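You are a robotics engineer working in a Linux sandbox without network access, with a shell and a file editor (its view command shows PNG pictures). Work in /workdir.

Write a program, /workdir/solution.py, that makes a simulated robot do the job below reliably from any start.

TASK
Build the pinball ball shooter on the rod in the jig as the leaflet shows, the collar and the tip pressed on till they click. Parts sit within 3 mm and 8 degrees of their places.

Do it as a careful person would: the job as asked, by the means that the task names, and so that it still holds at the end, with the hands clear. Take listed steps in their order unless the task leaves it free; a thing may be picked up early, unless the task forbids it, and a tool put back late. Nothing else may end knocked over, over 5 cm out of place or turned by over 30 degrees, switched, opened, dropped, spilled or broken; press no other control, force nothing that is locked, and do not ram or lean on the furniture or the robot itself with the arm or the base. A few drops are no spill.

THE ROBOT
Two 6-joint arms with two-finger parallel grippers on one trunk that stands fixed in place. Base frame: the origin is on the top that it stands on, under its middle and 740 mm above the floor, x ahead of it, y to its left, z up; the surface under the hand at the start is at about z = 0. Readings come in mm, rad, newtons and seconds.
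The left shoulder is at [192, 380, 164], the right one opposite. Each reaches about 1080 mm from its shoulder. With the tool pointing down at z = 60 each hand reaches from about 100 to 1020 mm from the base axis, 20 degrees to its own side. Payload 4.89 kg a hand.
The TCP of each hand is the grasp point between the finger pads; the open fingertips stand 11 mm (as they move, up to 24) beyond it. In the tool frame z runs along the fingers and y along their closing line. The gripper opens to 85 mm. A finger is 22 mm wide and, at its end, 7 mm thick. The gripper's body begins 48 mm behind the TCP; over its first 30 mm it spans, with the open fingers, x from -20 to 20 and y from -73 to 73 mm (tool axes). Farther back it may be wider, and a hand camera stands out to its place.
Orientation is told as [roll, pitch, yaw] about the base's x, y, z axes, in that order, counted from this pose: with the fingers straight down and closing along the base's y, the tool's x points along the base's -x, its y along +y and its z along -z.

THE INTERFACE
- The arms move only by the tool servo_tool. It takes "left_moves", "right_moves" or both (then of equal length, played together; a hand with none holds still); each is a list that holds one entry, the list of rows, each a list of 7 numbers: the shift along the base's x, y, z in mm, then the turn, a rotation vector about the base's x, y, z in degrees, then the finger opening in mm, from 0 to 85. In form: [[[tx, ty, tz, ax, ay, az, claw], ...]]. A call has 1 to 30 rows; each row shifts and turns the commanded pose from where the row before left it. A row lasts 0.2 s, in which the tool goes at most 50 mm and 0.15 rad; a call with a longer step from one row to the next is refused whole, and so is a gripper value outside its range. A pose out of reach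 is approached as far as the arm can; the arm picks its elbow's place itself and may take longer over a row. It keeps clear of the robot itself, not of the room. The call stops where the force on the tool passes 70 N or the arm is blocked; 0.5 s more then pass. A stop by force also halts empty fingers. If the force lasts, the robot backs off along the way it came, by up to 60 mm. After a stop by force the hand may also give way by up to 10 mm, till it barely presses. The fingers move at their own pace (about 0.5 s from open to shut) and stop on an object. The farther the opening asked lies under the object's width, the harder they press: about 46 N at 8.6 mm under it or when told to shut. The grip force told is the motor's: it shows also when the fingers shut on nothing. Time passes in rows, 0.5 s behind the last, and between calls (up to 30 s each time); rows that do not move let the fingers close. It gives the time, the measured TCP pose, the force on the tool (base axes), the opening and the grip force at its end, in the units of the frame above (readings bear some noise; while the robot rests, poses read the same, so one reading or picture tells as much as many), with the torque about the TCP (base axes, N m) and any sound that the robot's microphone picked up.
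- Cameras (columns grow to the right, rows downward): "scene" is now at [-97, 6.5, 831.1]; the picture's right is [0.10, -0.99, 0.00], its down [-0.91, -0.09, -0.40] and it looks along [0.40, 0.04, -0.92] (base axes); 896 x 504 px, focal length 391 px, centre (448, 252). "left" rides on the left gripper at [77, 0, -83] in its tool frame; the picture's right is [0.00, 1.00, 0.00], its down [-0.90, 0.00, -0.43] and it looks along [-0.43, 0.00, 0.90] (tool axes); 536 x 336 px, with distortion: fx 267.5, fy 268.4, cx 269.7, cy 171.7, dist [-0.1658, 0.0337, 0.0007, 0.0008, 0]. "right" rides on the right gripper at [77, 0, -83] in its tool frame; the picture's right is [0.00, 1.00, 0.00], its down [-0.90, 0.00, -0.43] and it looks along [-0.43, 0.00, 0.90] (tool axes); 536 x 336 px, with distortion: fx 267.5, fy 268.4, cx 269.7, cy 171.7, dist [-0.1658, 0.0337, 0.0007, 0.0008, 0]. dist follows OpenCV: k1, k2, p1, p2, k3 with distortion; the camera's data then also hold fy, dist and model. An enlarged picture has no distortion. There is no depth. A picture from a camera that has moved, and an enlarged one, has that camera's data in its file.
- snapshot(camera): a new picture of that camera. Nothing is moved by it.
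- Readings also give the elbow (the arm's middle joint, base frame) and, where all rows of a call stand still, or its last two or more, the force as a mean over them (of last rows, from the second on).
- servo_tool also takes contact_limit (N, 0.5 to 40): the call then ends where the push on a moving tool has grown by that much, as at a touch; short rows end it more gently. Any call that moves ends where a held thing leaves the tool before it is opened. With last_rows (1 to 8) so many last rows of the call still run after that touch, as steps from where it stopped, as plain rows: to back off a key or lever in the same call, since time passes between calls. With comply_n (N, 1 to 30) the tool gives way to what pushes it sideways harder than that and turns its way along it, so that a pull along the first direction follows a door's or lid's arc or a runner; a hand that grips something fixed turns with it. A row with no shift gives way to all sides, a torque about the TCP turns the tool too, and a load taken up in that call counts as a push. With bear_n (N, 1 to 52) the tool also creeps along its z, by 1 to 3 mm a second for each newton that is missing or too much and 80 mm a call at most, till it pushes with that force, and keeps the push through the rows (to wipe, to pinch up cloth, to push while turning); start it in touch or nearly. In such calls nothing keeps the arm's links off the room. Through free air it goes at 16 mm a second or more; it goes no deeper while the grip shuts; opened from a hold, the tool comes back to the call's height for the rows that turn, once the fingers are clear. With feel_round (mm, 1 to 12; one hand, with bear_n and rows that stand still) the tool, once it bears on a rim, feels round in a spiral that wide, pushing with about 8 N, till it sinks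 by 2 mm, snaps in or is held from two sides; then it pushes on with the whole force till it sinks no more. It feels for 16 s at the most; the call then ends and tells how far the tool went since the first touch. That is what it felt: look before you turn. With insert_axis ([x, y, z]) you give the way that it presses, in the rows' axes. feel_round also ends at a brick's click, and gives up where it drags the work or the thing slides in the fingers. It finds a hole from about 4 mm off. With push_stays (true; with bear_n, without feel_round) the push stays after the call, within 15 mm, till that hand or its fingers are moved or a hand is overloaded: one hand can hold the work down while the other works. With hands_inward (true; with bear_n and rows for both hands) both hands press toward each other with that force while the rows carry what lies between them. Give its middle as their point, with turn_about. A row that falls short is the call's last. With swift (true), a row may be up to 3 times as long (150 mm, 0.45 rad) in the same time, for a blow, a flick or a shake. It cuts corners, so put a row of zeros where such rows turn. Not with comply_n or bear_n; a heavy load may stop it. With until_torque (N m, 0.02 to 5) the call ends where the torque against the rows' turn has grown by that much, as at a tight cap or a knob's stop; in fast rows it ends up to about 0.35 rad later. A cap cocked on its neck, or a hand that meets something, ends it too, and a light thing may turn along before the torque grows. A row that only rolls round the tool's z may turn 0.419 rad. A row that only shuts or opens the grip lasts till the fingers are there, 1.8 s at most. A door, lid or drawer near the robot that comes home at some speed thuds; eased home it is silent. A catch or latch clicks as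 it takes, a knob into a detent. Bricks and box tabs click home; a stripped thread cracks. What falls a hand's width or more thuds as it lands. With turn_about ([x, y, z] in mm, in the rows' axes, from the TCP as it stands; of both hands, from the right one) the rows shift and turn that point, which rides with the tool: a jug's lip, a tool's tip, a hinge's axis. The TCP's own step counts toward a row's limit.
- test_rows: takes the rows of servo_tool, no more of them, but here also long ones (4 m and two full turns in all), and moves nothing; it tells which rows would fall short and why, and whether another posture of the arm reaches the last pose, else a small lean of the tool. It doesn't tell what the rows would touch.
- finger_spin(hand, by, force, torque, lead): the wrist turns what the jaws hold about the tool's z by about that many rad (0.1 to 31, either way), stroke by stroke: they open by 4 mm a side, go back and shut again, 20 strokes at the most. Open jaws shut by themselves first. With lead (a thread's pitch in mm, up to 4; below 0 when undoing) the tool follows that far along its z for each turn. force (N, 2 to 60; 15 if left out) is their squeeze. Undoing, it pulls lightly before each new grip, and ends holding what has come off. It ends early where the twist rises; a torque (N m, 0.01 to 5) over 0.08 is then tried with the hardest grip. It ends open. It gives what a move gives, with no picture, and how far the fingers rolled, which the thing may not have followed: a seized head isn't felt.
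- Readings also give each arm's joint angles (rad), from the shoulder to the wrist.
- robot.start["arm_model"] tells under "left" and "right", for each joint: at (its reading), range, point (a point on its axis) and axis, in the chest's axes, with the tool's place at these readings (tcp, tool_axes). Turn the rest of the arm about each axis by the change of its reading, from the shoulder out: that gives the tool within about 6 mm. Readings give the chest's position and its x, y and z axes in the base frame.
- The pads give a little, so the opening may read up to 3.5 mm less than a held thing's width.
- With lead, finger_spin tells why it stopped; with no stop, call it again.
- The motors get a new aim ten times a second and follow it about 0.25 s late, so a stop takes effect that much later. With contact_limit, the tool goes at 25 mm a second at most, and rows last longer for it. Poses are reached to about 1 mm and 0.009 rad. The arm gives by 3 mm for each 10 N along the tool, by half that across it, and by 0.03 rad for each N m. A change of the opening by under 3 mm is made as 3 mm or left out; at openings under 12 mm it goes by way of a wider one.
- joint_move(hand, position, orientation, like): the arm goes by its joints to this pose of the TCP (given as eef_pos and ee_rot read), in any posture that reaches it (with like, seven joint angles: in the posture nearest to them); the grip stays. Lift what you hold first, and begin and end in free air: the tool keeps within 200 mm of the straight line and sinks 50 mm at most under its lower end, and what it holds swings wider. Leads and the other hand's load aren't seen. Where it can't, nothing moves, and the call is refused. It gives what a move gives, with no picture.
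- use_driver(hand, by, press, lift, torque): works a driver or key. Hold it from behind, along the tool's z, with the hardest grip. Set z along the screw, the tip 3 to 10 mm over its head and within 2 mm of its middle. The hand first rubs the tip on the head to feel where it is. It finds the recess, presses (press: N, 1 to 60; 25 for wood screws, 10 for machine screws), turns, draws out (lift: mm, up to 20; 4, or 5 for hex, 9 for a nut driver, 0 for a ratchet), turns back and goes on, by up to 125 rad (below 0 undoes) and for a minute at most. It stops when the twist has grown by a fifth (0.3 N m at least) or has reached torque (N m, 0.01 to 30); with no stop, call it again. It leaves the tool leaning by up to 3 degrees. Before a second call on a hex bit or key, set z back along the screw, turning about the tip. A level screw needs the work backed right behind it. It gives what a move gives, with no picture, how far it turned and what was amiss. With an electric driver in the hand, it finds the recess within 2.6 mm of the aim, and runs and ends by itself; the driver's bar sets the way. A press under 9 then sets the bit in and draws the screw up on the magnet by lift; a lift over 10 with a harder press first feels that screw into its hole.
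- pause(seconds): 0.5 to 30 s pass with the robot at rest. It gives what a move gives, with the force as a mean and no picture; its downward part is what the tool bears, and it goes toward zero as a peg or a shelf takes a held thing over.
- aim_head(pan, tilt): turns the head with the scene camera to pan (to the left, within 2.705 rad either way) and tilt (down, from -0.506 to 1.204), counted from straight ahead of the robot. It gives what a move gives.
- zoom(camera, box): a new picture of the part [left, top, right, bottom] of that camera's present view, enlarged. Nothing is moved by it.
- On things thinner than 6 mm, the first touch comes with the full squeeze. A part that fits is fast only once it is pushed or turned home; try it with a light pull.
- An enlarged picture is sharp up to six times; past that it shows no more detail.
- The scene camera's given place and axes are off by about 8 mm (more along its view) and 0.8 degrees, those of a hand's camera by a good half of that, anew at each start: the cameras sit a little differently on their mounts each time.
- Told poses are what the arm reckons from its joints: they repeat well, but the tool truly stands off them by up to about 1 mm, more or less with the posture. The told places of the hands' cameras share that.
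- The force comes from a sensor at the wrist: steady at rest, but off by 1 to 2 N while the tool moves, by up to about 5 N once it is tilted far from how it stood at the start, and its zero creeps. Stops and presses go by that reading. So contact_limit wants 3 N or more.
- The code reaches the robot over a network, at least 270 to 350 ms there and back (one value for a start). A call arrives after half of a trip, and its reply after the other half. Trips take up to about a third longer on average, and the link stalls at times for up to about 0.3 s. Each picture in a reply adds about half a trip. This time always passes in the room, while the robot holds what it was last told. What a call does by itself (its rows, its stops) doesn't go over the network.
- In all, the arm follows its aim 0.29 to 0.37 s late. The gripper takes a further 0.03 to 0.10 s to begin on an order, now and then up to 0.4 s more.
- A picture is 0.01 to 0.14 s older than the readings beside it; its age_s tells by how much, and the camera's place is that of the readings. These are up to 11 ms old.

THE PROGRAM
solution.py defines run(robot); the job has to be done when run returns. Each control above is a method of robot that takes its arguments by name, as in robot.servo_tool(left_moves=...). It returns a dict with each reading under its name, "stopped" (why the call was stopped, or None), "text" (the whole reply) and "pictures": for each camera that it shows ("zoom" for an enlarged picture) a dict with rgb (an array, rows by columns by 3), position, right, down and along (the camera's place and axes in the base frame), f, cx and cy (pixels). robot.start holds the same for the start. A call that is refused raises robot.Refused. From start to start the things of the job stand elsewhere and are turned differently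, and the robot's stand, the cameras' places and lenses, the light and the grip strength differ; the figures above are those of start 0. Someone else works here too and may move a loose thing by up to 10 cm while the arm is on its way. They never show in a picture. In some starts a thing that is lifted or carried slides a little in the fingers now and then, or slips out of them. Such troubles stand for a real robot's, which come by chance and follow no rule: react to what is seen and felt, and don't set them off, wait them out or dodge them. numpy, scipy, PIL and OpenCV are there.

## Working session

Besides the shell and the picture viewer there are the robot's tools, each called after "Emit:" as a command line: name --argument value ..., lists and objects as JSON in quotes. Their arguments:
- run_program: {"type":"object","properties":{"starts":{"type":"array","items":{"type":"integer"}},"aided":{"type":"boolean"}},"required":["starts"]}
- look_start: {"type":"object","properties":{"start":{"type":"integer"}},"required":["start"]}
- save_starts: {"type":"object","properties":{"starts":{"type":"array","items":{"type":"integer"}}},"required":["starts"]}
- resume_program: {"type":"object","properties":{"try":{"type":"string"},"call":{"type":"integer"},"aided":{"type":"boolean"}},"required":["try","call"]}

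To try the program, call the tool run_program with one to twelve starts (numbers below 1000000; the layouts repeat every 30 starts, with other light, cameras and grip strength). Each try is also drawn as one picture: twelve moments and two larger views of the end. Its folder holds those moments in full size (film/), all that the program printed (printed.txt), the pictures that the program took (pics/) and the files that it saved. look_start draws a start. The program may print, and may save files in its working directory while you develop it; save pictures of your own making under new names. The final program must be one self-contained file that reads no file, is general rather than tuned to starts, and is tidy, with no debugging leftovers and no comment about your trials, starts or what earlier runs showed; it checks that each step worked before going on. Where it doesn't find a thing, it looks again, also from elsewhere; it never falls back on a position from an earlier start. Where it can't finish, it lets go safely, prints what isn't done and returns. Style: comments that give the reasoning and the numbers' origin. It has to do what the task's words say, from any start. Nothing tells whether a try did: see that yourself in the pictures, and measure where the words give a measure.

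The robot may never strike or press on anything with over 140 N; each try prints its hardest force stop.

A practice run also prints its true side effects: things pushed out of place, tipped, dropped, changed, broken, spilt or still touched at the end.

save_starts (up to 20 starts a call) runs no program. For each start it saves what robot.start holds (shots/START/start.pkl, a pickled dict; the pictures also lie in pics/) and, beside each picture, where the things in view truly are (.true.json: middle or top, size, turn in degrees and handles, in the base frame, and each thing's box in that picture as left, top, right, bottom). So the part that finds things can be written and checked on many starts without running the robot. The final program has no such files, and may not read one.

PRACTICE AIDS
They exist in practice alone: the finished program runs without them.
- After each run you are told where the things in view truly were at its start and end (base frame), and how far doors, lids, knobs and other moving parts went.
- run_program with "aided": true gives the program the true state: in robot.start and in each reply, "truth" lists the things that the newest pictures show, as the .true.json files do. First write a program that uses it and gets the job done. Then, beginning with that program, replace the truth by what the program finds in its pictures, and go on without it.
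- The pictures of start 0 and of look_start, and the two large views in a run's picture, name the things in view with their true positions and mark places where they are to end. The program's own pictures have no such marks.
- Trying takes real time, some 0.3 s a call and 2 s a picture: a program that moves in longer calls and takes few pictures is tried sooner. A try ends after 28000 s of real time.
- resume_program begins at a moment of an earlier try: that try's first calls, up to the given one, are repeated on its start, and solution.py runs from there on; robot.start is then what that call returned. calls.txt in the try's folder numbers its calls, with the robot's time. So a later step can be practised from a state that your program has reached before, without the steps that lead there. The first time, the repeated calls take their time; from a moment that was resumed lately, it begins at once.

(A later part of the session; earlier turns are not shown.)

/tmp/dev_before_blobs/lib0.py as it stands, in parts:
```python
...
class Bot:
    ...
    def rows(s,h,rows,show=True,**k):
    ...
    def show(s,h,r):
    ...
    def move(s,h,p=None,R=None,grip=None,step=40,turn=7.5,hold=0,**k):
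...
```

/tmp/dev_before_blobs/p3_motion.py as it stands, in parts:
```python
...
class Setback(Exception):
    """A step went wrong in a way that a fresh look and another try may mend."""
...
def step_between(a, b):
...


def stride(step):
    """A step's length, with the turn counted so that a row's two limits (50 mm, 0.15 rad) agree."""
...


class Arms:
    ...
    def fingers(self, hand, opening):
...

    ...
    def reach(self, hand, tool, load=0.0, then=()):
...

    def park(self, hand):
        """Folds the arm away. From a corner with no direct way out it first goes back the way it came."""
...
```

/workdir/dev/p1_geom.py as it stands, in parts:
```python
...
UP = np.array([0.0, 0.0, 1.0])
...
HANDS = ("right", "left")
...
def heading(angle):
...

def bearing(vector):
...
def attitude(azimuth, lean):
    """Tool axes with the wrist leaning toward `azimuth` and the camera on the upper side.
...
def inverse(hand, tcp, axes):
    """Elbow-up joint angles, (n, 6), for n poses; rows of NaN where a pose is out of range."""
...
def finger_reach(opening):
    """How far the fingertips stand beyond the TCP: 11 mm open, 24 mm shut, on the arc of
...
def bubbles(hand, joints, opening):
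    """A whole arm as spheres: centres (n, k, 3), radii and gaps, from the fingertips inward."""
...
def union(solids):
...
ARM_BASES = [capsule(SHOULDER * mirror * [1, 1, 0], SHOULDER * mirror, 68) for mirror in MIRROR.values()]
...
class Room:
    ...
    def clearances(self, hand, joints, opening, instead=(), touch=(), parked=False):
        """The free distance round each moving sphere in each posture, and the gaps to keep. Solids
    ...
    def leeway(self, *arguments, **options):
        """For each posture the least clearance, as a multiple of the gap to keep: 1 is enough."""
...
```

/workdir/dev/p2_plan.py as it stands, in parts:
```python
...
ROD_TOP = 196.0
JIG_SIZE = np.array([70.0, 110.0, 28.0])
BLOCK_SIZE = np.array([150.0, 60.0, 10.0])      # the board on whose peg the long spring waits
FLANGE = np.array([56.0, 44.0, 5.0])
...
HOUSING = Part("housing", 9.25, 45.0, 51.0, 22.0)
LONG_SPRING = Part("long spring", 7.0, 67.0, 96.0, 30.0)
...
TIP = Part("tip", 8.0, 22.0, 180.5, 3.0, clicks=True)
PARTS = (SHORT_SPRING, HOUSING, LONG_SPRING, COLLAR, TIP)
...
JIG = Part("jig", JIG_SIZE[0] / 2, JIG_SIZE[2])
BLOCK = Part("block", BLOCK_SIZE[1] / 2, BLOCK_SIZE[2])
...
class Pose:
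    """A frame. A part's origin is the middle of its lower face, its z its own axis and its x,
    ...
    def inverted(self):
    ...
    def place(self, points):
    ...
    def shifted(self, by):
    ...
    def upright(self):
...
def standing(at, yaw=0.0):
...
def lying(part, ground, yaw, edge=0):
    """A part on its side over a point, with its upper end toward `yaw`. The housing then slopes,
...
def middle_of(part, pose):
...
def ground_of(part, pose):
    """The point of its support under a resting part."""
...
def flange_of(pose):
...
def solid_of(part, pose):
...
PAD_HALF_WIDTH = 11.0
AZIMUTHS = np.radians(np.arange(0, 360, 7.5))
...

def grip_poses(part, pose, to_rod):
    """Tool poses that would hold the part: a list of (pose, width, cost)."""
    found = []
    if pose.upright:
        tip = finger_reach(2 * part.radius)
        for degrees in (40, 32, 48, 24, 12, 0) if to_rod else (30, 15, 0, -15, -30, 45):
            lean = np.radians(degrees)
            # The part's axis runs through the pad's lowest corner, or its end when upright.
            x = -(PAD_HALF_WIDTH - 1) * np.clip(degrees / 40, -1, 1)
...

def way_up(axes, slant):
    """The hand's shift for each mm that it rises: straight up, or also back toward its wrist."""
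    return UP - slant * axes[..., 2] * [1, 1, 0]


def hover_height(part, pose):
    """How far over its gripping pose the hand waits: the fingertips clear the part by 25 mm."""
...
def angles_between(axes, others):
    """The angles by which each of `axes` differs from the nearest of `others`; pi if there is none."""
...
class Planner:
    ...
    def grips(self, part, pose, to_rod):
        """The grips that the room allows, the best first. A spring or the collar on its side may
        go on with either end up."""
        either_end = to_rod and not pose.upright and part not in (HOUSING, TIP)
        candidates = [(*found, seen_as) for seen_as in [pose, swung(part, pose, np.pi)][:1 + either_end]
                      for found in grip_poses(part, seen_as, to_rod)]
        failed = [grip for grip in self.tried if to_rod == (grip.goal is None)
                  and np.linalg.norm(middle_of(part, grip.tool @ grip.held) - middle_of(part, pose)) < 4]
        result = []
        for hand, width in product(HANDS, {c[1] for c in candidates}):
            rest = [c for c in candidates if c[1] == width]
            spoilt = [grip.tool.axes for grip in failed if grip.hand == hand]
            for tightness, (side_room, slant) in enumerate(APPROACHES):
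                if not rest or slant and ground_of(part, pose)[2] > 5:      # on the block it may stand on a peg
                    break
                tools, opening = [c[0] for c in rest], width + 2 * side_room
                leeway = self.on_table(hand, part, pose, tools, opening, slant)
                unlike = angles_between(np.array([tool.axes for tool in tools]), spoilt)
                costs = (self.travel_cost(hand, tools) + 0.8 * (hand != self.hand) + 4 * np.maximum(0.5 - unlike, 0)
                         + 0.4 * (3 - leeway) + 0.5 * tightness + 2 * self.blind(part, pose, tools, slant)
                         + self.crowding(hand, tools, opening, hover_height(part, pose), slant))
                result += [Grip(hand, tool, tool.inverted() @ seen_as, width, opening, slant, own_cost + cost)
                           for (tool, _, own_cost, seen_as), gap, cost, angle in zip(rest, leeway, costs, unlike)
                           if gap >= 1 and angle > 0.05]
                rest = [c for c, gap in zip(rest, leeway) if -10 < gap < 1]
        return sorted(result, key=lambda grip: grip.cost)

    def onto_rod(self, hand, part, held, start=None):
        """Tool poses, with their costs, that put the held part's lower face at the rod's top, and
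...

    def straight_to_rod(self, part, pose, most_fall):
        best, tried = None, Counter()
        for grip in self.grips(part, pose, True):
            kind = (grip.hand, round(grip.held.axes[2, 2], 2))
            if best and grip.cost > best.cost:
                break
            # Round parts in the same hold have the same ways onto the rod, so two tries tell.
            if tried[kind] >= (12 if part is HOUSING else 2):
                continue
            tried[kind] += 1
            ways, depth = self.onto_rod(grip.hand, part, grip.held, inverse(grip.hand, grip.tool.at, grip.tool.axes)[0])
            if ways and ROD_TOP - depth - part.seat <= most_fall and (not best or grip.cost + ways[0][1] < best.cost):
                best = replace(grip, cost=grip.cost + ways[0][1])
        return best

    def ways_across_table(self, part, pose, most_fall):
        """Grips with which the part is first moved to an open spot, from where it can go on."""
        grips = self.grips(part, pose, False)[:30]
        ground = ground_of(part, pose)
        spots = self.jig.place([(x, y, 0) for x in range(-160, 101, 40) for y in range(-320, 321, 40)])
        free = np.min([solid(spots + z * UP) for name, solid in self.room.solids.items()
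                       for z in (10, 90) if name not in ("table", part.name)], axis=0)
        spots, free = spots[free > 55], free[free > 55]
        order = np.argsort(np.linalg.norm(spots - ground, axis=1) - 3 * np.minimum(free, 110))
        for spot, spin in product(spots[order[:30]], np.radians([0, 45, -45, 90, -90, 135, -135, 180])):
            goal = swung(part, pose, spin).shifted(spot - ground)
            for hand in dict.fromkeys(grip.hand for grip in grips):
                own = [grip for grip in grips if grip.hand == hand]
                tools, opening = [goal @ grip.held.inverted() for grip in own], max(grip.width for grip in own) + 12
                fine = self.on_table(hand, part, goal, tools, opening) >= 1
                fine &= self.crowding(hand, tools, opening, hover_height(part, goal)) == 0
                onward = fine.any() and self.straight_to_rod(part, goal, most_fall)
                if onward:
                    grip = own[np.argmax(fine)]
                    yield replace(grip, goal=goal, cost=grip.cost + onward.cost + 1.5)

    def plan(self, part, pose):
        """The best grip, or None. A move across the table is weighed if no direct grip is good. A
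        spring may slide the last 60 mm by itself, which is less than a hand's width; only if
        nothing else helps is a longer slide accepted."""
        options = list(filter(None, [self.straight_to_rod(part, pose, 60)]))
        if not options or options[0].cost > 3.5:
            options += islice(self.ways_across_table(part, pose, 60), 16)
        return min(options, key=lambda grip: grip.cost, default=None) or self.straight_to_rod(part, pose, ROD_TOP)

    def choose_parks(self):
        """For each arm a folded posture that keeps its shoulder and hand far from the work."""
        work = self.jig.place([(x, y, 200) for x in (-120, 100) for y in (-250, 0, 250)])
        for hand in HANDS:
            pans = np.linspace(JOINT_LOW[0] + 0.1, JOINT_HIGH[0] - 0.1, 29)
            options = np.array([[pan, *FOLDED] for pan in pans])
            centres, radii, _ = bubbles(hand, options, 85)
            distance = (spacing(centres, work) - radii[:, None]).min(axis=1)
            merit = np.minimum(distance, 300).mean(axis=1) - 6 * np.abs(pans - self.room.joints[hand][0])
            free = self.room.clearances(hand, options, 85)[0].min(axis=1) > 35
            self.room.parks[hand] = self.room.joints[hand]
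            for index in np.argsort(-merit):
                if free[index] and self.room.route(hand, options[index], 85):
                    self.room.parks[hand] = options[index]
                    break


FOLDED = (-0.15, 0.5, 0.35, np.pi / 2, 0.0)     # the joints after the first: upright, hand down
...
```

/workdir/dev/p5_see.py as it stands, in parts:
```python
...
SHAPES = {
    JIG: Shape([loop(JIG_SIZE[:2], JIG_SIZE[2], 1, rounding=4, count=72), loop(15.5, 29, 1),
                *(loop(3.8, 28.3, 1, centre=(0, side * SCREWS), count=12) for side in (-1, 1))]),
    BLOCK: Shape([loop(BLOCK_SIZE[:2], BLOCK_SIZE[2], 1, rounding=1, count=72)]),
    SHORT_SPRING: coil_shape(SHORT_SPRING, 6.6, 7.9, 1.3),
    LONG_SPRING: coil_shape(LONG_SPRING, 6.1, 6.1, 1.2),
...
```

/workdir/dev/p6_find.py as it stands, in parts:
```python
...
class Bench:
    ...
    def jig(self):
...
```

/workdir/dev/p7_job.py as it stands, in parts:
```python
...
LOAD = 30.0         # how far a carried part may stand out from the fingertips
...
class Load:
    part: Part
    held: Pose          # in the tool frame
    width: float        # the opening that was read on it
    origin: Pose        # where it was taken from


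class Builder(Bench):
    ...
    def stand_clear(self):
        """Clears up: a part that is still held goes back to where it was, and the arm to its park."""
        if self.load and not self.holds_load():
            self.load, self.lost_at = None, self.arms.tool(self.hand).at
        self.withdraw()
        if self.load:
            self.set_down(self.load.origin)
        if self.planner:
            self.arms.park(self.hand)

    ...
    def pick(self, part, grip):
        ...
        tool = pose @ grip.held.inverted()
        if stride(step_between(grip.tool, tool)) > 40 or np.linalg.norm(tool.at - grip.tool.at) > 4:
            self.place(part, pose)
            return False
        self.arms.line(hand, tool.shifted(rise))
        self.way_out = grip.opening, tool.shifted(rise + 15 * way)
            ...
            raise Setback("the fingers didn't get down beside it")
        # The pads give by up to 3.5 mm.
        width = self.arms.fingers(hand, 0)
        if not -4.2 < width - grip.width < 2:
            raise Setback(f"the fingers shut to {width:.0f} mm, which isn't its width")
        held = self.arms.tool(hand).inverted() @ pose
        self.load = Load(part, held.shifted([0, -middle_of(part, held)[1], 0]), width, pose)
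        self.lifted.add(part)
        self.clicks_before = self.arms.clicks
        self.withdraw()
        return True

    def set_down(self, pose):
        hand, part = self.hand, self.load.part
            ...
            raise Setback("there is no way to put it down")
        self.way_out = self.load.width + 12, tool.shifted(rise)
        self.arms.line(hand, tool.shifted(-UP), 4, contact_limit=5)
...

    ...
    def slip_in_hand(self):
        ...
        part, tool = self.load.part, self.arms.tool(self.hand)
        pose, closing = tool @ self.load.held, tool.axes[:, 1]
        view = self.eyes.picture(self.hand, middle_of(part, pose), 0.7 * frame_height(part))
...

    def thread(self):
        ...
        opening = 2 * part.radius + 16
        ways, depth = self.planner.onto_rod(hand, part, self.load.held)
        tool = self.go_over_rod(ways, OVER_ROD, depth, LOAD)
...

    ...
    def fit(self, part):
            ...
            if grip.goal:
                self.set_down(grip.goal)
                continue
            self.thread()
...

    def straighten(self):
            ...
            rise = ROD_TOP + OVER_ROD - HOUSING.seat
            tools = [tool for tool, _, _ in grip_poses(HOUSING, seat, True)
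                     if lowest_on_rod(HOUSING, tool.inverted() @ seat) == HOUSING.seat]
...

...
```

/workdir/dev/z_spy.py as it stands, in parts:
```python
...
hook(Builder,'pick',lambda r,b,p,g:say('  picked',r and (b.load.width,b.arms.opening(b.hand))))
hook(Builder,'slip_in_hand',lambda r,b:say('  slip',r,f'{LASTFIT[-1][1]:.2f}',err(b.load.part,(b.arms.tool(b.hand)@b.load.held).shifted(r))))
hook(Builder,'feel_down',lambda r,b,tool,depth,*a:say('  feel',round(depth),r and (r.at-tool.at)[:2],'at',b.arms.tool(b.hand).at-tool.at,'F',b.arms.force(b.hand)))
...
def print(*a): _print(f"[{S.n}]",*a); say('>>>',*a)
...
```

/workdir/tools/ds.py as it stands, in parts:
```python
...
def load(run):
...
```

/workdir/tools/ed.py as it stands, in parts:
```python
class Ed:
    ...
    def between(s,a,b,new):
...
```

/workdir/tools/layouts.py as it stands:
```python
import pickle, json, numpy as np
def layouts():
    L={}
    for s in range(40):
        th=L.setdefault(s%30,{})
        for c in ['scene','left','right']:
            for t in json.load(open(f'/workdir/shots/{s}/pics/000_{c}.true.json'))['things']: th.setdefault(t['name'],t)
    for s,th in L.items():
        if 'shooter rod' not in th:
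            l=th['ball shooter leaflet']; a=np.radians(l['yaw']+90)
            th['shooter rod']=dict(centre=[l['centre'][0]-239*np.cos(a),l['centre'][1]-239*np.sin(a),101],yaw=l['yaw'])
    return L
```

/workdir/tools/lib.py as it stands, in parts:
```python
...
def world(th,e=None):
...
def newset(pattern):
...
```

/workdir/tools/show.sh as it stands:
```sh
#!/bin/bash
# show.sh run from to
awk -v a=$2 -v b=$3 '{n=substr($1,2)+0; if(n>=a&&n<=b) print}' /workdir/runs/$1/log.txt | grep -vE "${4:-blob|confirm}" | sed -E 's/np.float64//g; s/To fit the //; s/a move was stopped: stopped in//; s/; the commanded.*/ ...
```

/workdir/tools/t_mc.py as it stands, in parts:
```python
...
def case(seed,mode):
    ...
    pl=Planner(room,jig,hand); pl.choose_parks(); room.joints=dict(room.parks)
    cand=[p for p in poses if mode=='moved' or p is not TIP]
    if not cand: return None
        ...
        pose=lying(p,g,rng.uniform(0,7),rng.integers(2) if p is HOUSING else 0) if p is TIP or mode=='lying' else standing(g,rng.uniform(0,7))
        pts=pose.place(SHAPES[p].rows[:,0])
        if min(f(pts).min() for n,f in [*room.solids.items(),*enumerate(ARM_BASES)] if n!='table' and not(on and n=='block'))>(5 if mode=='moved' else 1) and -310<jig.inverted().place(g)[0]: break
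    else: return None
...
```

Emit:
run_program --starts '[44,45,46,47,48,49,50,51,52,53,54,55]' --aided true

```text
start 44: the program ran to its end; ended at 430 s after 227 calls; force stops 0; side effects: none; picture: runs/030_start44/film.png
truly, at the start (base frame, mm): short barrel spring middle [232.0, 312.0, 10.0], turned -48.0 degrees; shooter housing middle [174.0, -173.0, 23.0], turned 112.0 degrees; long shooter spring middle [47.0, 232.0, 44.0], turned -52.0 degrees; brass shooter collar middle [195.0, 227.0, 5.0], turned -57.0 degrees; white shooter tip middle [109.0, -16.0, 8.0], turned -91.0 degrees; ball shooter leaflet middle [470.0, 116.0, 133.0], turned -78.0 degrees; playfield leaflet middle [345.0, 812.0, 133.0], turned -78.0 degrees; shooter rod middle [232.0, 74.0, 101.0], turned -78.0 degrees; scrap tray middle [146.0, 567.0, 13.0], turned -78.0 degrees
truly, at the end (base frame, mm): shooter housing middle [233.0, 74.0, 74.0], turned 102.0 degrees; long shooter spring middle [233.0, 74.0, 130.0], turned -78.0 degrees; brass shooter collar middle [233.0, 74.0, 169.0], turned -60.0 degrees; white shooter tip middle [233.0, 74.0, 192.0], turned 96.0 degrees
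[227] The shooter is built.

start 45: the program ran to its end; ended at 446 s after 244 calls; force stops 0; side effects: none; picture: runs/030_start45/film.png
truly, at the start (base frame, mm): short barrel spring middle [366.0, 367.0, 10.0], turned -9.0 degrees; shooter housing middle [-3.0, 151.0, 23.0], turned 134.0 degrees; long shooter spring middle [267.0, 397.0, 44.0], turned -137.0 degrees; ball shooter leaflet middle [366.0, 7.0, 133.0], turned -123.0 degrees; brass post nut middle [644.0, 725.0, 63.0], turned -123.0 degrees; playfield leaflet middle [768.0, 580.0, 133.0], turned -123.0 degrees; scrap tray middle [454.0, 547.0, 13.0], turned -123.0 degrees; shooter rod middle [166.0, 138.0, 101.0], turned -123.0 degrees; new cover middle [671.0, 864.0, 16.0], turned -123.0 degrees; cover rest middle [669.0, 873.0, 7.0], turned -123.0 degrees
truly, at the end (base frame, mm): shooter housing middle [167.0, 138.0, 74.0], turned -124.0 degrees; long shooter spring middle [166.0, 138.0, 130.0], turned -110.0 degrees; brass shooter collar middle [167.0, 138.0, 169.0], turned -144.0 degrees; white shooter tip middle [167.0, 138.0, 192.0], turned 20.0 degrees
[244] The shooter is built.

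start 46: the program ran to its end; ended at 479 s after 262 calls; force stops 0; side effects: none; picture: runs/030_start46/film.png
truly, at the start (base frame, mm): short barrel spring middle [447.0, 367.0, 10.0], turned -62.0 degrees; shooter housing middle [103.0, -50.0, 23.0], turned -96.0 degrees; long shooter spring middle [260.0, 356.0, 44.0], turned -126.0 degrees; brass shooter collar middle [20.0, 91.0, 5.0], turned 171.0 degrees; white shooter tip middle [133.0, 215.0, 8.0], turned 75.0 degrees; ball shooter leaflet middle [370.0, 4.0, 133.0], turned -121.0 degrees; scrap tray middle [454.0, 547.0, 13.0], turned -123.0 degrees; shooter rod middle [166.0, 138.0, 101.0], turned -123.0 degrees; spring peg block middle [230.0, 315.0, 10.0], turned -126.0 degrees; brass post nut middle [644.0, 725.0, 63.0], turned -123.0 degrees; playfield leaflet middle [768.0, 580.0, 133.0], turned -123.0 degrees
truly, at the end (base frame, mm): short barrel spring middle [167.0, 138.0, 42.0], turned -66.0 degrees; shooter housing middle [167.0, 138.0, 74.0], turned 57.0 degrees; long shooter spring middle [167.0, 138.0, 130.0], turned -100.0 degrees; brass shooter collar middle [167.0, 138.0, 169.0], turned 176.0 degrees; white shooter tip middle [167.0, 138.0, 192.0], turned -33.0 degrees
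[262] The shooter is built.

start 47: the program ran to its end; ended at 432 s after 243 calls; force stops 0; side effects: none; picture: runs/030_start47/film.png
truly, at the start (base frame, mm): short barrel spring middle [167.0, 1.0, 10.0], turned -175.0 degrees; shooter housing middle [86.0, -69.0, 23.0], turned -102.0 degrees; long shooter spring middle [192.0, 321.0, 44.0], turned -98.0 degrees; brass shooter collar middle [76.0, 215.0, 5.0], turned -142.0 degrees; white shooter tip middle [198.0, -79.0, 8.0], turned -39.0 degrees; playfield leaflet middle [345.0, 812.0, 133.0], turned -78.0 degrees; ball shooter leaflet middle [473.0, 115.0, 133.0], turned -78.0 degrees; brass post nut middle [154.0, 827.0, 63.0], turned -78.0 degrees; shooter rod middle [232.0, 74.0, 101.0], turned -78.0 degrees; scrap tray middle [146.0, 567.0, 13.0], turned -78.0 degrees
truly, at the end (base frame, mm): shooter housing middle [233.0, 74.0, 74.0], turned -78.0 degrees; long shooter spring middle [233.0, 75.0, 130.0], turned -101.0 degrees; brass shooter collar middle [232.0, 74.0, 169.0], turned -154.0 degrees; white shooter tip middle [232.0, 74.0, 192.0], turned -69.0 degrees
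[183] To fit the tip: the fingers shut to 0 mm, which isn't its width; trying again.
[243] The shooter is built.

start 48: the program ran to its end; ended at 395 s after 225 calls; force stops 0; side effects: none; picture: runs/030_start48/film.png
truly, at the start (base frame, mm): short barrel spring middle [118.0, 109.0, 10.0], turned 2.0 degrees; shooter housing middle [244.0, -219.0, 23.0], turned -41.0 degrees; long shooter spring middle [138.0, 321.0, 44.0], turned -55.0 degrees; brass shooter collar middle [163.0, 57.0, 5.0], turned 143.0 degrees; white shooter tip middle [385.0, -184.0, 8.0], turned 123.0 degrees; ball shooter leaflet middle [466.0, 122.0, 133.0], turned -78.0 degrees
truly, at the end (base frame, mm): shooter housing middle [233.0, 74.0, 74.0], turned -79.0 degrees; long shooter spring middle [233.0, 74.0, 130.0], turned -98.0 degrees; brass shooter collar middle [232.0, 74.0, 169.0], turned 139.0 degrees; white shooter tip middle [232.0, 74.0, 192.0], turned -135.0 degrees
[225] The shooter is built.

start 49: the program ran to its end; ended at 413 s after 249 calls; force stops 0; side effects: none; picture: runs/030_start49/film.png
truly, at the start (base frame, mm): short barrel spring middle [251.0, -44.0, 10.0], turned 104.0 degrees; shooter housing middle [282.0, -178.0, 23.0], turned -67.0 degrees; long shooter spring middle [175.0, 331.0, 44.0], turned -73.0 degrees; brass shooter collar middle [145.0, 80.0, 5.0], turned -55.0 degrees; white shooter tip middle [294.0, -89.0, 8.0], turned 17.0 degrees; ball shooter leaflet middle [466.0, 122.0, 133.0], turned -78.0 degrees
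truly, at the end (base frame, mm): shooter housing middle [232.0, 74.0, 74.0], turned -78.0 degrees; long shooter spring middle [232.0, 74.0, 130.0], turned -73.0 degrees; brass shooter collar middle [232.0, 74.0, 169.0], turned -51.0 degrees; white shooter tip middle [232.0, 74.0, 192.0], turned 152.0 degrees
[96] To fit the housing: it is no longer where it was seen; trying again.
[249] The shooter is built.

start 50: the program ran to its end; ended at 429 s after 243 calls; force stops 0; side effects: none; picture: runs/030_start50/film.png
truly, at the start (base frame, mm): short barrel spring middle [23.0, 294.0, 10.0], turned -18.0 degrees; shooter housing middle [151.0, -229.0, 23.0], turned -122.0 degrees; long shooter spring middle [244.0, 300.0, 44.0], turned -115.0 degrees; brass shooter collar middle [277.0, -54.0, 5.0], turned -64.0 degrees; white shooter tip middle [93.0, -36.0, 8.0], turned 113.0 degrees; ball shooter leaflet middle [469.0, 124.0, 133.0], turned -78.0 degrees; shooter rod middle [232.0, 74.0, 101.0], turned -78.0 degrees
truly, at the end (base frame, mm): shooter housing middle [232.0, 74.0, 74.0], turned -78.0 degrees; long shooter spring middle [233.0, 73.0, 130.0], turned -111.0 degrees; brass shooter collar middle [232.0, 74.0, 169.0], turned -68.0 degrees; white shooter tip middle [232.0, 74.0, 192.0], turned -80.0 degrees
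[243] The shooter is built.

start 51: the program ran to its end; ended at 415 s after 222 calls; force stops 0; side effects: none; picture: runs/030_start51/film.png
truly, at the start (base frame, mm): short barrel spring middle [191.0, 405.0, 10.0], turned -87.0 degrees; shooter housing middle [200.0, -182.0, 23.0], turned -78.0 degrees; long shooter spring middle [268.0, 345.0, 44.0], turned -97.0 degrees; brass shooter collar middle [180.0, -9.0, 5.0], turned 30.0 degrees; white shooter tip middle [342.0, -202.0, 8.0], turned 152.0 degrees; ball shooter leaflet middle [487.0, -31.0, 133.0], turned -62.0 degrees; shooter rod middle [232.0, 74.0, 101.0], turned -78.0 degrees
truly, at the end (base frame, mm): short barrel spring middle [233.0, 74.0, 42.0], turned -63.0 degrees; shooter housing middle [232.0, 74.0, 74.0], turned -78.0 degrees; long shooter spring middle [232.0, 74.0, 130.0], turned -116.0 degrees; brass shooter collar middle [232.0, 74.0, 169.0], turned 27.0 degrees; white shooter tip middle [232.0, 74.0, 192.0], turned -67.0 degrees
[222] The shooter is built.

start 52: the program ran to its end; ended at 382 s after 212 calls; force stops 0; side effects: none; picture: runs/030_start52/film.png
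truly, at the start (base frame, mm): short barrel spring middle [46.0, 249.0, 10.0], turned 134.0 degrees; shooter housing middle [319.0, -162.0, 23.0], turned 172.0 degrees; long shooter spring middle [115.0, 281.0, 44.0], turned -92.0 degrees; brass shooter collar middle [218.0, 294.0, 5.0], turned -79.0 degrees; white shooter tip middle [142.0, -141.0, 8.0], turned 17.0 degrees; ball shooter leaflet middle [466.0, 122.0, 133.0], turned -78.0 degrees; playfield leaflet middle [345.0, 812.0, 133.0], turned -78.0 degrees; brass post nut middle [154.0, 827.0, 63.0], turned -78.0 degrees; shooter rod middle [232.0, 74.0, 101.0], turned -78.0 degrees; scrap tray middle [146.0, 567.0, 13.0], turned -78.0 degrees; new cover middle [76.0, 944.0, 16.0], turned -78.0 degrees; cover rest middle [68.0, 949.0, 7.0], turned -78.0 degrees; spring peg block middle [113.0, 231.0, 10.0], turned -92.0 degrees
truly, at the end (base frame, mm): shooter housing middle [233.0, 74.0, 74.0], turned -78.0 degrees; long shooter spring middle [232.0, 75.0, 130.0], turned -103.0 degrees; brass shooter collar middle [232.0, 74.0, 169.0], turned -82.0 degrees; white shooter tip middle [232.0, 74.0, 192.0], turned 144.0 degrees
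[212] The shooter is built.

start 53: the program ran to its end; ended at 458 s after 262 calls; force stops 0; side effects: none; picture: runs/030_start53/film.png
truly, at the start (base frame, mm): short barrel spring middle [81.0, 141.0, 10.0], turned 19.0 degrees; shooter housing middle [183.0, -18.0, 23.0], turned 99.0 degrees; brass shooter collar middle [292.0, -38.0, 5.0], turned 75.0 degrees; white shooter tip middle [233.0, -93.0, 8.0], turned 174.0 degrees; ball shooter leaflet middle [466.0, 122.0, 133.0], turned -78.0 degrees
truly, at the end (base frame, mm): shooter housing middle [232.0, 73.0, 74.0], turned 101.0 degrees; long shooter spring middle [232.0, 74.0, 130.0], turned -85.0 degrees; brass shooter collar middle [232.0, 74.0, 169.0], turned 73.0 degrees; white shooter tip middle [232.0, 74.0, 192.0], turned -68.0 degrees
[68] To fit the short spring: it is no longer where it was seen; trying again.
[262] The shooter is built.

start 54: the program ran to its end; ended at 408 s after 219 calls; force stops 0; side effects: none; picture: runs/030_start54/film.png
truly, at the start (base frame, mm): short barrel spring middle [306.0, 372.0, 10.0], turned -165.0 degrees; shooter housing middle [85.0, 170.0, 23.0], turned -26.0 degrees; long shooter spring middle [231.0, 338.0, 44.0], turned -154.0 degrees; white shooter tip middle [30.0, -99.0, 8.0], turned -118.0 degrees; ball shooter leaflet middle [366.0, 7.0, 133.0], turned -123.0 degrees; scrap tray middle [454.0, 547.0, 13.0], turned -123.0 degrees; brass post nut middle [644.0, 725.0, 63.0], turned -123.0 degrees; shooter rod middle [166.0, 138.0, 101.0], turned -123.0 degrees
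truly, at the end (base frame, mm): short barrel spring middle [166.0, 138.0, 42.0], turned -131.0 degrees; shooter housing middle [167.0, 139.0, 74.0], turned 56.0 degrees; long shooter spring middle [167.0, 139.0, 130.0], turned -127.0 degrees; brass shooter collar middle [166.0, 138.0, 169.0], turned 47.0 degrees; white shooter tip middle [166.0, 138.0, 192.0], turned 164.0 degrees
[219] The shooter is built.

start 55: the program ran to its end; ended at 635 s after 431 calls; force stops 0; side effects: none; picture: runs/030_start55/film.png
truly, at the start (base frame, mm): short barrel spring middle [249.0, 373.0, 10.0], turned -104.0 degrees; shooter housing middle [239.0, -205.0, 23.0], turned 74.0 degrees; long shooter spring middle [117.0, 279.0, 44.0], turned -91.0 degrees; brass shooter collar middle [153.0, 10.0, 5.0], turned -169.0 degrees; white shooter tip middle [225.0, -120.0, 8.0], turned 40.0 degrees; ball shooter leaflet middle [469.0, 118.0, 133.0], turned -72.0 degrees; shooter rod middle [232.0, 74.0, 101.0], turned -78.0 degrees; spring peg block middle [115.0, 229.0, 10.0], turned -91.0 degrees
truly, at the end (base frame, mm): short barrel spring middle [232.0, 74.0, 42.0], turned -81.0 degrees; shooter housing middle [232.0, 74.0, 74.0], turned 100.0 degrees; long shooter spring middle [279.0, 54.0, 7.0], turned 12.0 degrees; brass shooter collar middle [153.0, 10.0, 5.0], turned -169.0 degrees; white shooter tip middle [225.0, -120.0, 8.0], turned 40.0 degrees
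[157] To fit the long spring: a move was stopped: stopped in row 5 (right hand): the held thing left the tool; the commanded pose is now the measured one; trying again.
[258] To fit the long spring: it doesn't slide down the rod; trying again.
[283] To fit the long spring: a move was stopped: stopped in row 10 (right hand): the held thing left the tool; the commanded pose is now the measured one; trying again.
[429] Can't fit the long spring: neither hand can get at it.
[431] Not done: fit the long spring, fit the collar, press the collar on, keep the housing straight, fit the tip, press the tip on.
```

```bash
cd /workdir && tools/show.sh 030_start55 145 440 'blob|confirm [^l]|picked False' 150; echo; tools/show.sh 030_start47 174 215 'blob|confirm [^t]|picked False' 150
```

```text
[146]   on rod housing 0.39 ('-1.1', 'err [ 0.3  0.1 -1.6] dyaw 1', '-0.8')
[149]   on rod housing 0.41 ('-1.0', 'err [ 0.  -0.1 -1.5] dyaw 0', '-1.4')
[149] PLAN long spring [117.3 278.6  10. ] upright ('right', 40, 14.0, 30.0, 0.0, (0.2), None)
[153]   pick long spring | 0.92  err [-0.4 -0.3 -0.5] 
[157]   ! ['stopped in row 5 (right hand): the held thing left the tool
[157] >>> long spring:  row 5 (right hand): the held thing left the tool
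[171]   on rod long spring 0.03 None
[202]   confirm long spring - 0.48  err [ 2.8  2.1 -5. ] dyaw -87 tilt 99 
[202] surveyed ['block', 'collar', 'tip', 'long spring'] tiles 5
[202] PLAN long spring [209.3 260.    7. ] lying ('right', -12, 14.0, 30.0, 0.0, (0.5), None)
[206]   pick long spring - 0.47  err [ 8.1 -3.  -5. ] dyaw -80 tilt 99 
[206] PLAN long spring [215.8 259.    7. ] lying ('right', -12, 14.0, 30.0, 0.0, (0.4), None)
[209]   pick long spring - 0.43  err [ 7.6 -2.3 -5. ] dyaw -81 tilt 99 
[213]   picked (14.1, 14.1)
[217]   slip [ 0. -0. -0.] 0.45 err [-3.1  4.9 -8.7] tilt 171
[219]   feel 7 [0. 0.] at [ 0.5  0.1 -7.4] F [ 0.  -1.3  0.1]
[258]   feel 100 None at [ -1.    1.8 -36.5] F [-0.4 -0.3 -0.5]
[258] >>> long spring: it doesn't slide down the rod; trying again.
[267] PLAN long spring [215.3 259.1   7. ] lying ('right', -24, 14.0, 30.0, 0.0, (0.4), None)
[271]   pick long spring - 0.34  err [ 1.6  0.  -5. ] dyaw 98 tilt 99 
[271] PLAN long spring [144.2 277.3   7. ] lying ('right', -24, 14.0, 30.0, 0.0, (0.2), None)
[274]   pick long spring - 0.46  err [-4.1  1.  -5. ] dyaw 100 tilt 99 
[274] PLAN long spring [138.2 277.1   7. ] lying ('right', -24, 14.0, 30.0, 0.0, (0.2), None)
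[277]   pick long spring - 0.50  err [-1.6  0.5 -5. ] dyaw 98 tilt 99 
[281]   picked (14.1, 14.1)
[283]   ! ['heard: thud', 'stopped in row 10 (right hand): the held thing left the tool
[283] >>> long spring:  row 10 (right hand): the held thing left the tool
[295]   on rod long spring 0.01 None
[332]   confirm long spring - 0.46  err [ 1.6  0.4 -0. ] dyaw 90 
[332] surveyed ['block', 'collar', 'tip', 'long spring'] tiles 7
[332] PLAN long spring [287.3  21.6   7. ] lying None
[393]   no viewpoint [221.7  87.1  36. ] 500
[429]   confirm long spring - 0.43  err [ 0.8 -0.3 -0. ] dyaw 90 
[429] surveyed ['block', 'collar', 'tip', 'long spring'] tiles 21
[429] PLAN long spring [286.6  20.9   7. ] lying None
[429] >>> Can't fit the long spring: neither hand can get at it.
[431] >>> Not done: fit the long spring, fit the collar, press the collar on, keep the housing straight, fit the tip, press the tip on.
[431] real 1016 cpu 74

[176]   on rod housing 0.54 ('0.3', 'err [ 0.4  0.  -0.2] dyaw -1', '-0.0')
[176] PLAN tip [189.5 -72.4   8. ] lying ('right', -24, 16.0, 32.0, 0.0, (0.4), None)
[180]   pick tip - 0.66  err [ 0.  -0.3 -0. ] dyaw -0  both 0.66 0.37 groove 0.05 -0.01
[183] >>> tip: the fingers shut to 0 mm, which isn't its width; trying again.
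[207]   confirm tip - 0.74  err [ 0.7 -0.3 -0. ] dyaw -90  both 0.74 0.43 groove 0.11 0.00
[207] surveyed ['block', 'tip'] tiles 4
[207] PLAN tip [ 121.4 -120.4    8. ] lying ('right', -12, 16.0, 32.0, 0.0, (0.5), None)
[211]   pick tip - 0.75  err [ 0.1 -0.6 -0. ] dyaw -90  both 0.75 0.40 groove 0.03 0.01
[215]   picked (13.5, 13.5)
```

```bash
cd /workdir && cat > tools/why.py <<'EOF'
def why(pl,p,pose,n=3):
    for W in sorted({w for _,w,_ in grip_poses(p,pose,False)}):
      out=[]; ins={p.name:flange_of(pose) if p is HOUSING else None}
      for tool,w,c in grip_poses(p,pose,False):
        for h in HANDS:
            rises=np.linspace(0,hover_height(p,pose)+15,5); J=inverse(h,tool.at+rises[:,None]*UP,tool.axes)
            if w!=W or np.isnan(J).any(): continue
            lw=pl.room.leeway(h,J,w+6,ins,['table','block'],True); out.append((lw.min(),h,tool,w,J[lw.argmin()],lw.argmin()))
      print(' width',W,len(out),'in range')
      for lw,h,tool,w,J,k in sorted(out,key=lambda o:-o[0])[:n]:
        cl,g=pl.room.clearances(h,J,w+6,ins,['table','block'],True); i=(cl[0]/g).argmin(); c,r,_=bubbles(h,J,w+6)
        who=min((f(c[0,i]),n) for n,f in pl.room.solids.items() if n not in (p.name,'table'))
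        print(f'   {lw:.2f}',h,'lean',round(np.degrees(np.arcsin(tool.axes[2,0]))),'rise',k,'sphere',i,'clear',round(cl[0,i],1),who[1],round(who[0]-r[i],1))
EOF
cat > /tmp/a.py <<'EOF'
exec(open('/workdir/tools/lib.py').read()); exec(open('/workdir/tools/why.py').read())
e=list(newset('030_start55'))[-1]; room,jig,poses=world(e['truth'],e)
room.solids['stack']=union([solid_of(q,jig@standing(q.seat*UP,np.pi/2)) for q in PARTS[:2]])
pl=Planner(room,jig,'right'); room.joints={h:np.array([room.joints[h][0],*FOLDED]) for h in HANDS}; pl.choose_parks(); room.joints=dict(room.parks)
pose=lying(LONG_SPRING,np.array([279.5,53.7,0]),np.radians(102)); room.solids['long spring']=solid_of(LONG_SPRING,pose)
print(jig.inverted().place(middle_of(LONG_SPRING,pose))); why(pl,LONG_SPRING,pose,5)
EOF
python /tmp/a.py
```

```text
[ 42.24 -29.73   7.  ]
 width 14.0 166 in range
   -3.36 right lean 48 rise 0 sphere 10 clear -6.7 jig -6.7
   -3.36 right lean -48 rise 0 sphere 7 clear -6.7 jig -6.7
   -3.36 left lean -48 rise 0 sphere 7 clear -6.7 jig -6.7
   -3.36 left lean 48 rise 0 sphere 10 clear -6.7 jig -6.7
   -3.75 right lean -48 rise 0 sphere 7 clear -7.5 jig -7.5
 width 67.0 36 in range
   -1.48 left lean -12 rise 0 sphere 0 clear -3.0 jig -3.0
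   -1.48 right lean 12 rise 0 sphere 3 clear -3.0 jig -3.0
   -1.48 right lean -12 rise 0 sphere 0 clear -3.0 jig -3.0
   -1.48 left lean 12 rise 0 sphere 3 clear -3.0 jig -3.0
   -2.00 right lean 24 rise 0 sphere 3 clear -4.0 jig -4.0
```

```bash
cd /workdir && python - <<'EOF'
import sys; sys.path.insert(0,'tools')
from ed import Ed
with Ed('p2_plan.py') as r:
    r.between('def grip_poses(part','def way_up(',
'''def upright_grips(part, pose, to_rod):
    """Tool poses that would hold a standing part, as (pose, width, cost)."""
    for degrees in (40, 32, 48, 24, 12, 0) if to_rod else (30, 15, 0, -15, -30, 45):
        lean = np.radians(degrees)
        # The part's axis runs through the pad's lowest corner, or its end when upright.
        corner = np.array([-(PAD_HALF_WIDTH - 1) * np.clip(degrees / 40, -1, 1), 0, finger_reach(2 * part.radius)])
        height = part.grip_height + (PAD_HALF_WIDTH - abs(corner[0])) * abs(np.sin(lean))
        for azimuth in AZIMUTHS:
            axes, cost = attitude(azimuth, lean), abs(degrees - (40 if to_rod else 30)) / 30
            yield Pose(pose.place(height * UP) - axes @ corner, axes), 2 * part.radius, cost


def holds(part, pose, to_rod):
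    """Ways to hold a lying part, as (azimuth, width, place, leans, cost). The rod needs it across
    the body, with the camera at the upper end. For a mere move the housing may also be taken by
    its flange's edges, and the others either way round, by one end only, or by their two end
    faces; off centre if they have rolled up against something."""
    way, leans = bearing(pose.axes[:, 2]), range(-36, 13, 12) if to_rod else range(-48, 49, 12)
    if to_rod or part is HOUSING:
        yield way + np.pi, 2 * part.radius, pose.place(part.length * (0.7 if part is HOUSING else 0.5) * UP), leans, 0
    for azimuth in () if to_rod else (way, way + np.pi):
        if part is HOUSING:
            yield azimuth, FLANGE[np.argmin(np.abs(pose.axes[2, :2]))], pose.place(FLANGE[2] / 2 * UP), leans, 0.5
            continue
        for share in (0.5, 0.25, 0.75, 0.1, 0.9):
            yield azimuth, 2 * part.radius, pose.place(part.length * share * UP), leans, 2 * abs(share - 0.5)
        for aside in (0, 5, -5, 8, -8):
            place = middle_of(part, pose) + aside * heading(azimuth + np.pi / 2)
            yield azimuth + np.pi / 2, part.length, place, (-15, -8, 0, 8, 15) if aside else leans, 1 + abs(aside) / 10


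def lying_grips(part, pose, to_rod):
    """The same for a part on its side. The pad's lowest corner passes 2 mm over the table, and
    the stretch of it that is level with the part's axis is centred on the place to be held."""
    depth = part.radius - 2.0
    for azimuth, width, place, leans, cost in holds(part, pose, to_rod):
        for degrees in leans:
            lean, side = np.radians(abs(degrees)), np.copysign(1, degrees)
            axes, slope = attitude(azimuth, side * lean), max(np.tan(lean), 1e-6)
            corner = np.array([-PAD_HALF_WIDTH * side, 0, finger_reach(width)])
            away = min(depth / slope, (2 * PAD_HALF_WIDTH - depth * np.sin(lean)) / np.cos(lean))
            at = place - depth * UP + side * (away - depth * slope) / 2 * heading(azimuth) - axes @ corner
            yield Pose(at, axes), width, cost + abs(degrees - (-24 if to_rod else 0)) / 60


''')
    r('for found in grip_poses(part, seen_as, to_rod)]','for found in (upright_grips if pose.upright else lying_grips)(part, seen_as, to_rod)]')
    r('''            spoilt = [grip.tool.axes for grip in failed if grip.hand == hand]
''','''            spoilt = [grip.tool for grip in failed if grip.hand == hand]
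''')
    r('''                unlike = angles_between(np.array([tool.axes for tool in tools]), spoilt)
''','''                unlike = np.array([min((stride(step_between(tool, old)) / 340 + np.linalg.norm(tool.at - old.at) / 60
                                        for old in spoilt), default=1) for tool in tools])
''') if False else r('spoilt = [grip.tool for grip','spoilt = [grip.tool.axes for grip')
    r.between('    def ways_across_table(','        ground = ground_of(part, pose)\n        spots',
'''    def ways_across_table(self, part, pose, grips):
        """Ways to move the part, with one of the grips, to an open spot from where it can go on."""
''')
    r('self.straight_to_rod(part, goal, most_fall)','self.straight_to_rod(part, goal)')
    r('def straight_to_rod(self, part, pose, most_fall):\n','def straight_to_rod(self, part, pose, most_fall=60):\n        """A spring may slide the last 60 mm by itself, which is less than a hand\'s width."""\n')
    r.between('    def plan(self','    def choose_parks',
'''    def propped(self, part, pose):
        """Whether a lying part may have one end up on the block or the jig. Its slope doesn't show."""
        ends = pose.place([(0, 0, 0), part.length * UP])
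        return not pose.upright and any(self.room.solids[thing.name](ends).min() < part.radius / 2
                                        for thing in (BLOCK, JIG) if thing.name in self.room.solids)

    def plan(self, part, pose):
        """The best grip, or None. A move across the table is weighed if no direct grip is good, and
        only if that doesn't help is a propped part, or a longer slide down the rod, accepted."""
        options = [] if self.propped(part, pose) else list(filter(None, [self.straight_to_rod(part, pose)]))
        if not options or options[0].cost > 3.5:
            options += islice(self.ways_across_table(part, pose, self.grips(part, pose, False)[:30]), 16)
        return min(options, key=lambda grip: grip.cost, default=None) or self.straight_to_rod(part, pose, ROD_TOP)

''')
with Ed('p7_job.py') as r:
    r('tools = [tool for tool, _, _ in grip_poses(HOUSING, seat, True)','tools = [tool for tool, _, _ in upright_grips(HOUSING, seat, True)')
    r('''    part: Part
    held: Pose          # in the tool frame
''','''    part: Part
    grip: Grip          # with the part's pose in the tool frame as it was when the fingers had shut
''')
    r('''        """Clears up: a part that is still held goes back to where it was, and the arm to its park."""''',
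      '''        """Clears up: a part that is still held goes to an open spot, where it will rest flat, or else
        back to where it was, and the arm to its park."""''')
    r('''            self.set_down(self.load.origin)
''','''            moves = self.planner.ways_across_table(self.load.part, self.load.origin, [self.load.grip])
            goals = [move.goal for move in islice(moves, 3)]
            self.set_down(*goals, self.load.origin)
''')
    r('''        # The pads give by up to 3.5 mm.
        width = self.arms.fingers(hand, 0)
''','''        # 10 mm under its width is the full squeeze, short of crushing a spring lengthwise. The pads
        # give by up to 3.5 mm.
        width = self.arms.fingers(hand, grip.width - 10 if grip.width > 20 else 0)
''')
    r('''        self.load = Load(part, held.shifted([0, -middle_of(part, held)[1], 0]), width, pose)
''','''        self.load = Load(part, replace(grip, held=held.shifted([0, -middle_of(part, held)[1], 0])), width, pose)
''')
    r.between('    def set_down(self','        self.way_out = self.load.width + 12, tool.shifted(rise)',
'''    def set_down(self, *goals):
        """Puts the held part down at the first of the poses that can be reached."""
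        hand, part = self.hand, self.load.part
        for pose in goals:
            tool, rise = pose @ self.load.grip.held.inverted(), (hover_height(part, pose) + 15) * UP
            if self.arms.reach(hand, tool.shifted(rise), LOAD, then=[tool]):
                break
        else:
            raise Setback("there is no way to put it down")
''')
    r('tool @ self.load.held, tool.axes','tool @ self.load.grip.held, tool.axes')
    r('onto_rod(hand, part, self.load.held)','onto_rod(hand, part, self.load.grip.held)')
    r('''                self.set_down(grip.goal)
''','''                self.set_down(grip.goal)
''')
with Ed('z_spy.py') as r: r('b.load.held','b.load.grip.held')
EOF
sed -i 's/grip_poses(p,pose,False)/(upright_grips if pose.upright else lying_grips)(p,pose,False)/g' tools/why.py
python - <<'EOF'
s=open('/workdir/tools/t_mc.py').read()
s=s.replace("        pts=pose.place(SHAPES[p].rows[:,0])\n        if min(f(pts)","""        if mode=='rolled':
            W=[(jig,JIG_SIZE)]+([(standing(np.array(th['spring peg block']['centre'])*[1,1,0],np.radians(th['spring peg block']['yaw'])),BLOCK_SIZE)] if 'spring peg block' in th else [])
            w,sz=W[rng.integers(len(W))]; a=int(rng.uniform()<sz[0]/(sz[0]+sz[1])); q=np.zeros(3); q[a]=rng.choice([-1,1])*(sz[a]/2+p.radius+rng.uniform(-1,3)); q[1-a]=rng.uniform(-.5,.5)*sz[1-a]
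            g=w.place(q); pose=lying(p,g,bearing(w.axes[:,1-a])+rng.choice([0,np.pi])+rng.normal(0,.03))
            if min(f(g+8*UP) for n,f in [*room.solids.items(),*enumerate(ARM_BASES)] if n not in('table','jig','block','pegs'))>p.length/2+10: break
            continue
        pts=pose.place(SHAPES[p].rows[:,0])\n        if min(f(pts)""")
s=s.replace("cand=[p for p in poses if mode=='moved' or p is not TIP]","cand=[p for p in poses if mode=='moved' or p is not (HOUSING if mode=='rolled' else TIP)]")
open('/workdir/tools/t_mc.py','w').write(s)
EOF
export OMP_NUM_THREADS=1; python tools/t_mc.py rolled 0:50 > /tmp/mc1.txt 2>&1 & python tools/t_mc.py rolled 50:100 > /tmp/mc2.txt 2>&1; wait; cat /tmp/mc1.txt /tmp/mc2.txt
```

```text
3 tip NONE [52. 54.  8.] [(1, 'jig'), (15, 'foot')] grips 0 0 1s
15 tip NONE [208. 126.   8.] [(0, 'jig'), (31, 'rod')] grips 0 0 1s
30 short spring NONE [189.  55.   9.] [(3, 'jig'), (31, 'tip')] grips 0 0 1s
33 tip NONE [ 75. 107.   8.] [(2, 'jig'), (31, 'rod')] grips 0 0 1s
46 collar NONE [213. 131.   9.] [(0, 'jig'), (30, 'rod')] grips 0 0 1s
rolled {'tip': {'move': 13, 'none': 3}, 'long spring': {'move': 6}, 'collar': {'move': 14, 'none': 1}, 'short spring': {'move': 12, 'none': 1}}
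67 tip NONE [196.  33.   8.] [(1, 'jig'), (32, 'rod')] grips 0 0 1s
81 short spring NONE [195.  31.   9.] [(2, 'jig'), (15, 'collar')] grips 0 0 1s
rolled {'tip': {'move': 14, 'none': 1}, 'long spring': {'move': 8}, 'short spring': {'move': 9, 'none': 1}, 'collar': {'move': 17}}
```

```bash
cd /workdir && ls && ls dev tools && wc -l dev/*.py && cat build.sh
```

```text
__pycache__
build.sh
dev
pics
runs
shots
solution.py
start0
tools
view
dev:
a_job.py
e1.py
e2.py
e3.py
e4.py
e5.py
e6.py
lib0.py
old_p5.py
p1_geom.py
p2_plan.py
p3_motion.py
p4_view.py
p5_see.py
p6_find.py
p7_job.py
x_bot.py
z_drop.py
z_probe.py
z_spy.py
z_topple.py

tools:
ds.py
ed.py
layouts.py
lib.py
mont.py
names.py
ov.py
show.sh
stats.py
summ.py
summ2.py
t_cam.py
t_grip.py
t_mc.py
t_plan.py
t_r.py
t_reach.py
t_read.py
t_scan.py
t_start.py
t_tight.py
t_tiles.py
t_w.py
t_x.py
tiles.py
why.py
   175 dev/a_job.py
    34 dev/e1.py
    31 dev/e2.py
    33 dev/e3.py
    36 dev/e4.py
    11 dev/e5.py
    18 dev/e6.py
    49 dev/lib0.py
   246 dev/old_p5.py
   361 dev/p1_geom.py
   372 dev/p2_plan.py
   131 dev/p3_motion.py
   117 dev/p4_view.py
   275 dev/p5_see.py
   227 dev/p6_find.py
   324 dev/p7_job.py
    59 dev/x_bot.py
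    16 dev/z_drop.py
    33 dev/z_probe.py
    77 dev/z_spy.py
    20 dev/z_topple.py
  2645 total
#!/bin/bash
cd /workdir; cat dev/p[0-9]_*.py "$@" > solution.py; python -m py_compile solution.py && wc -l solution.py
```

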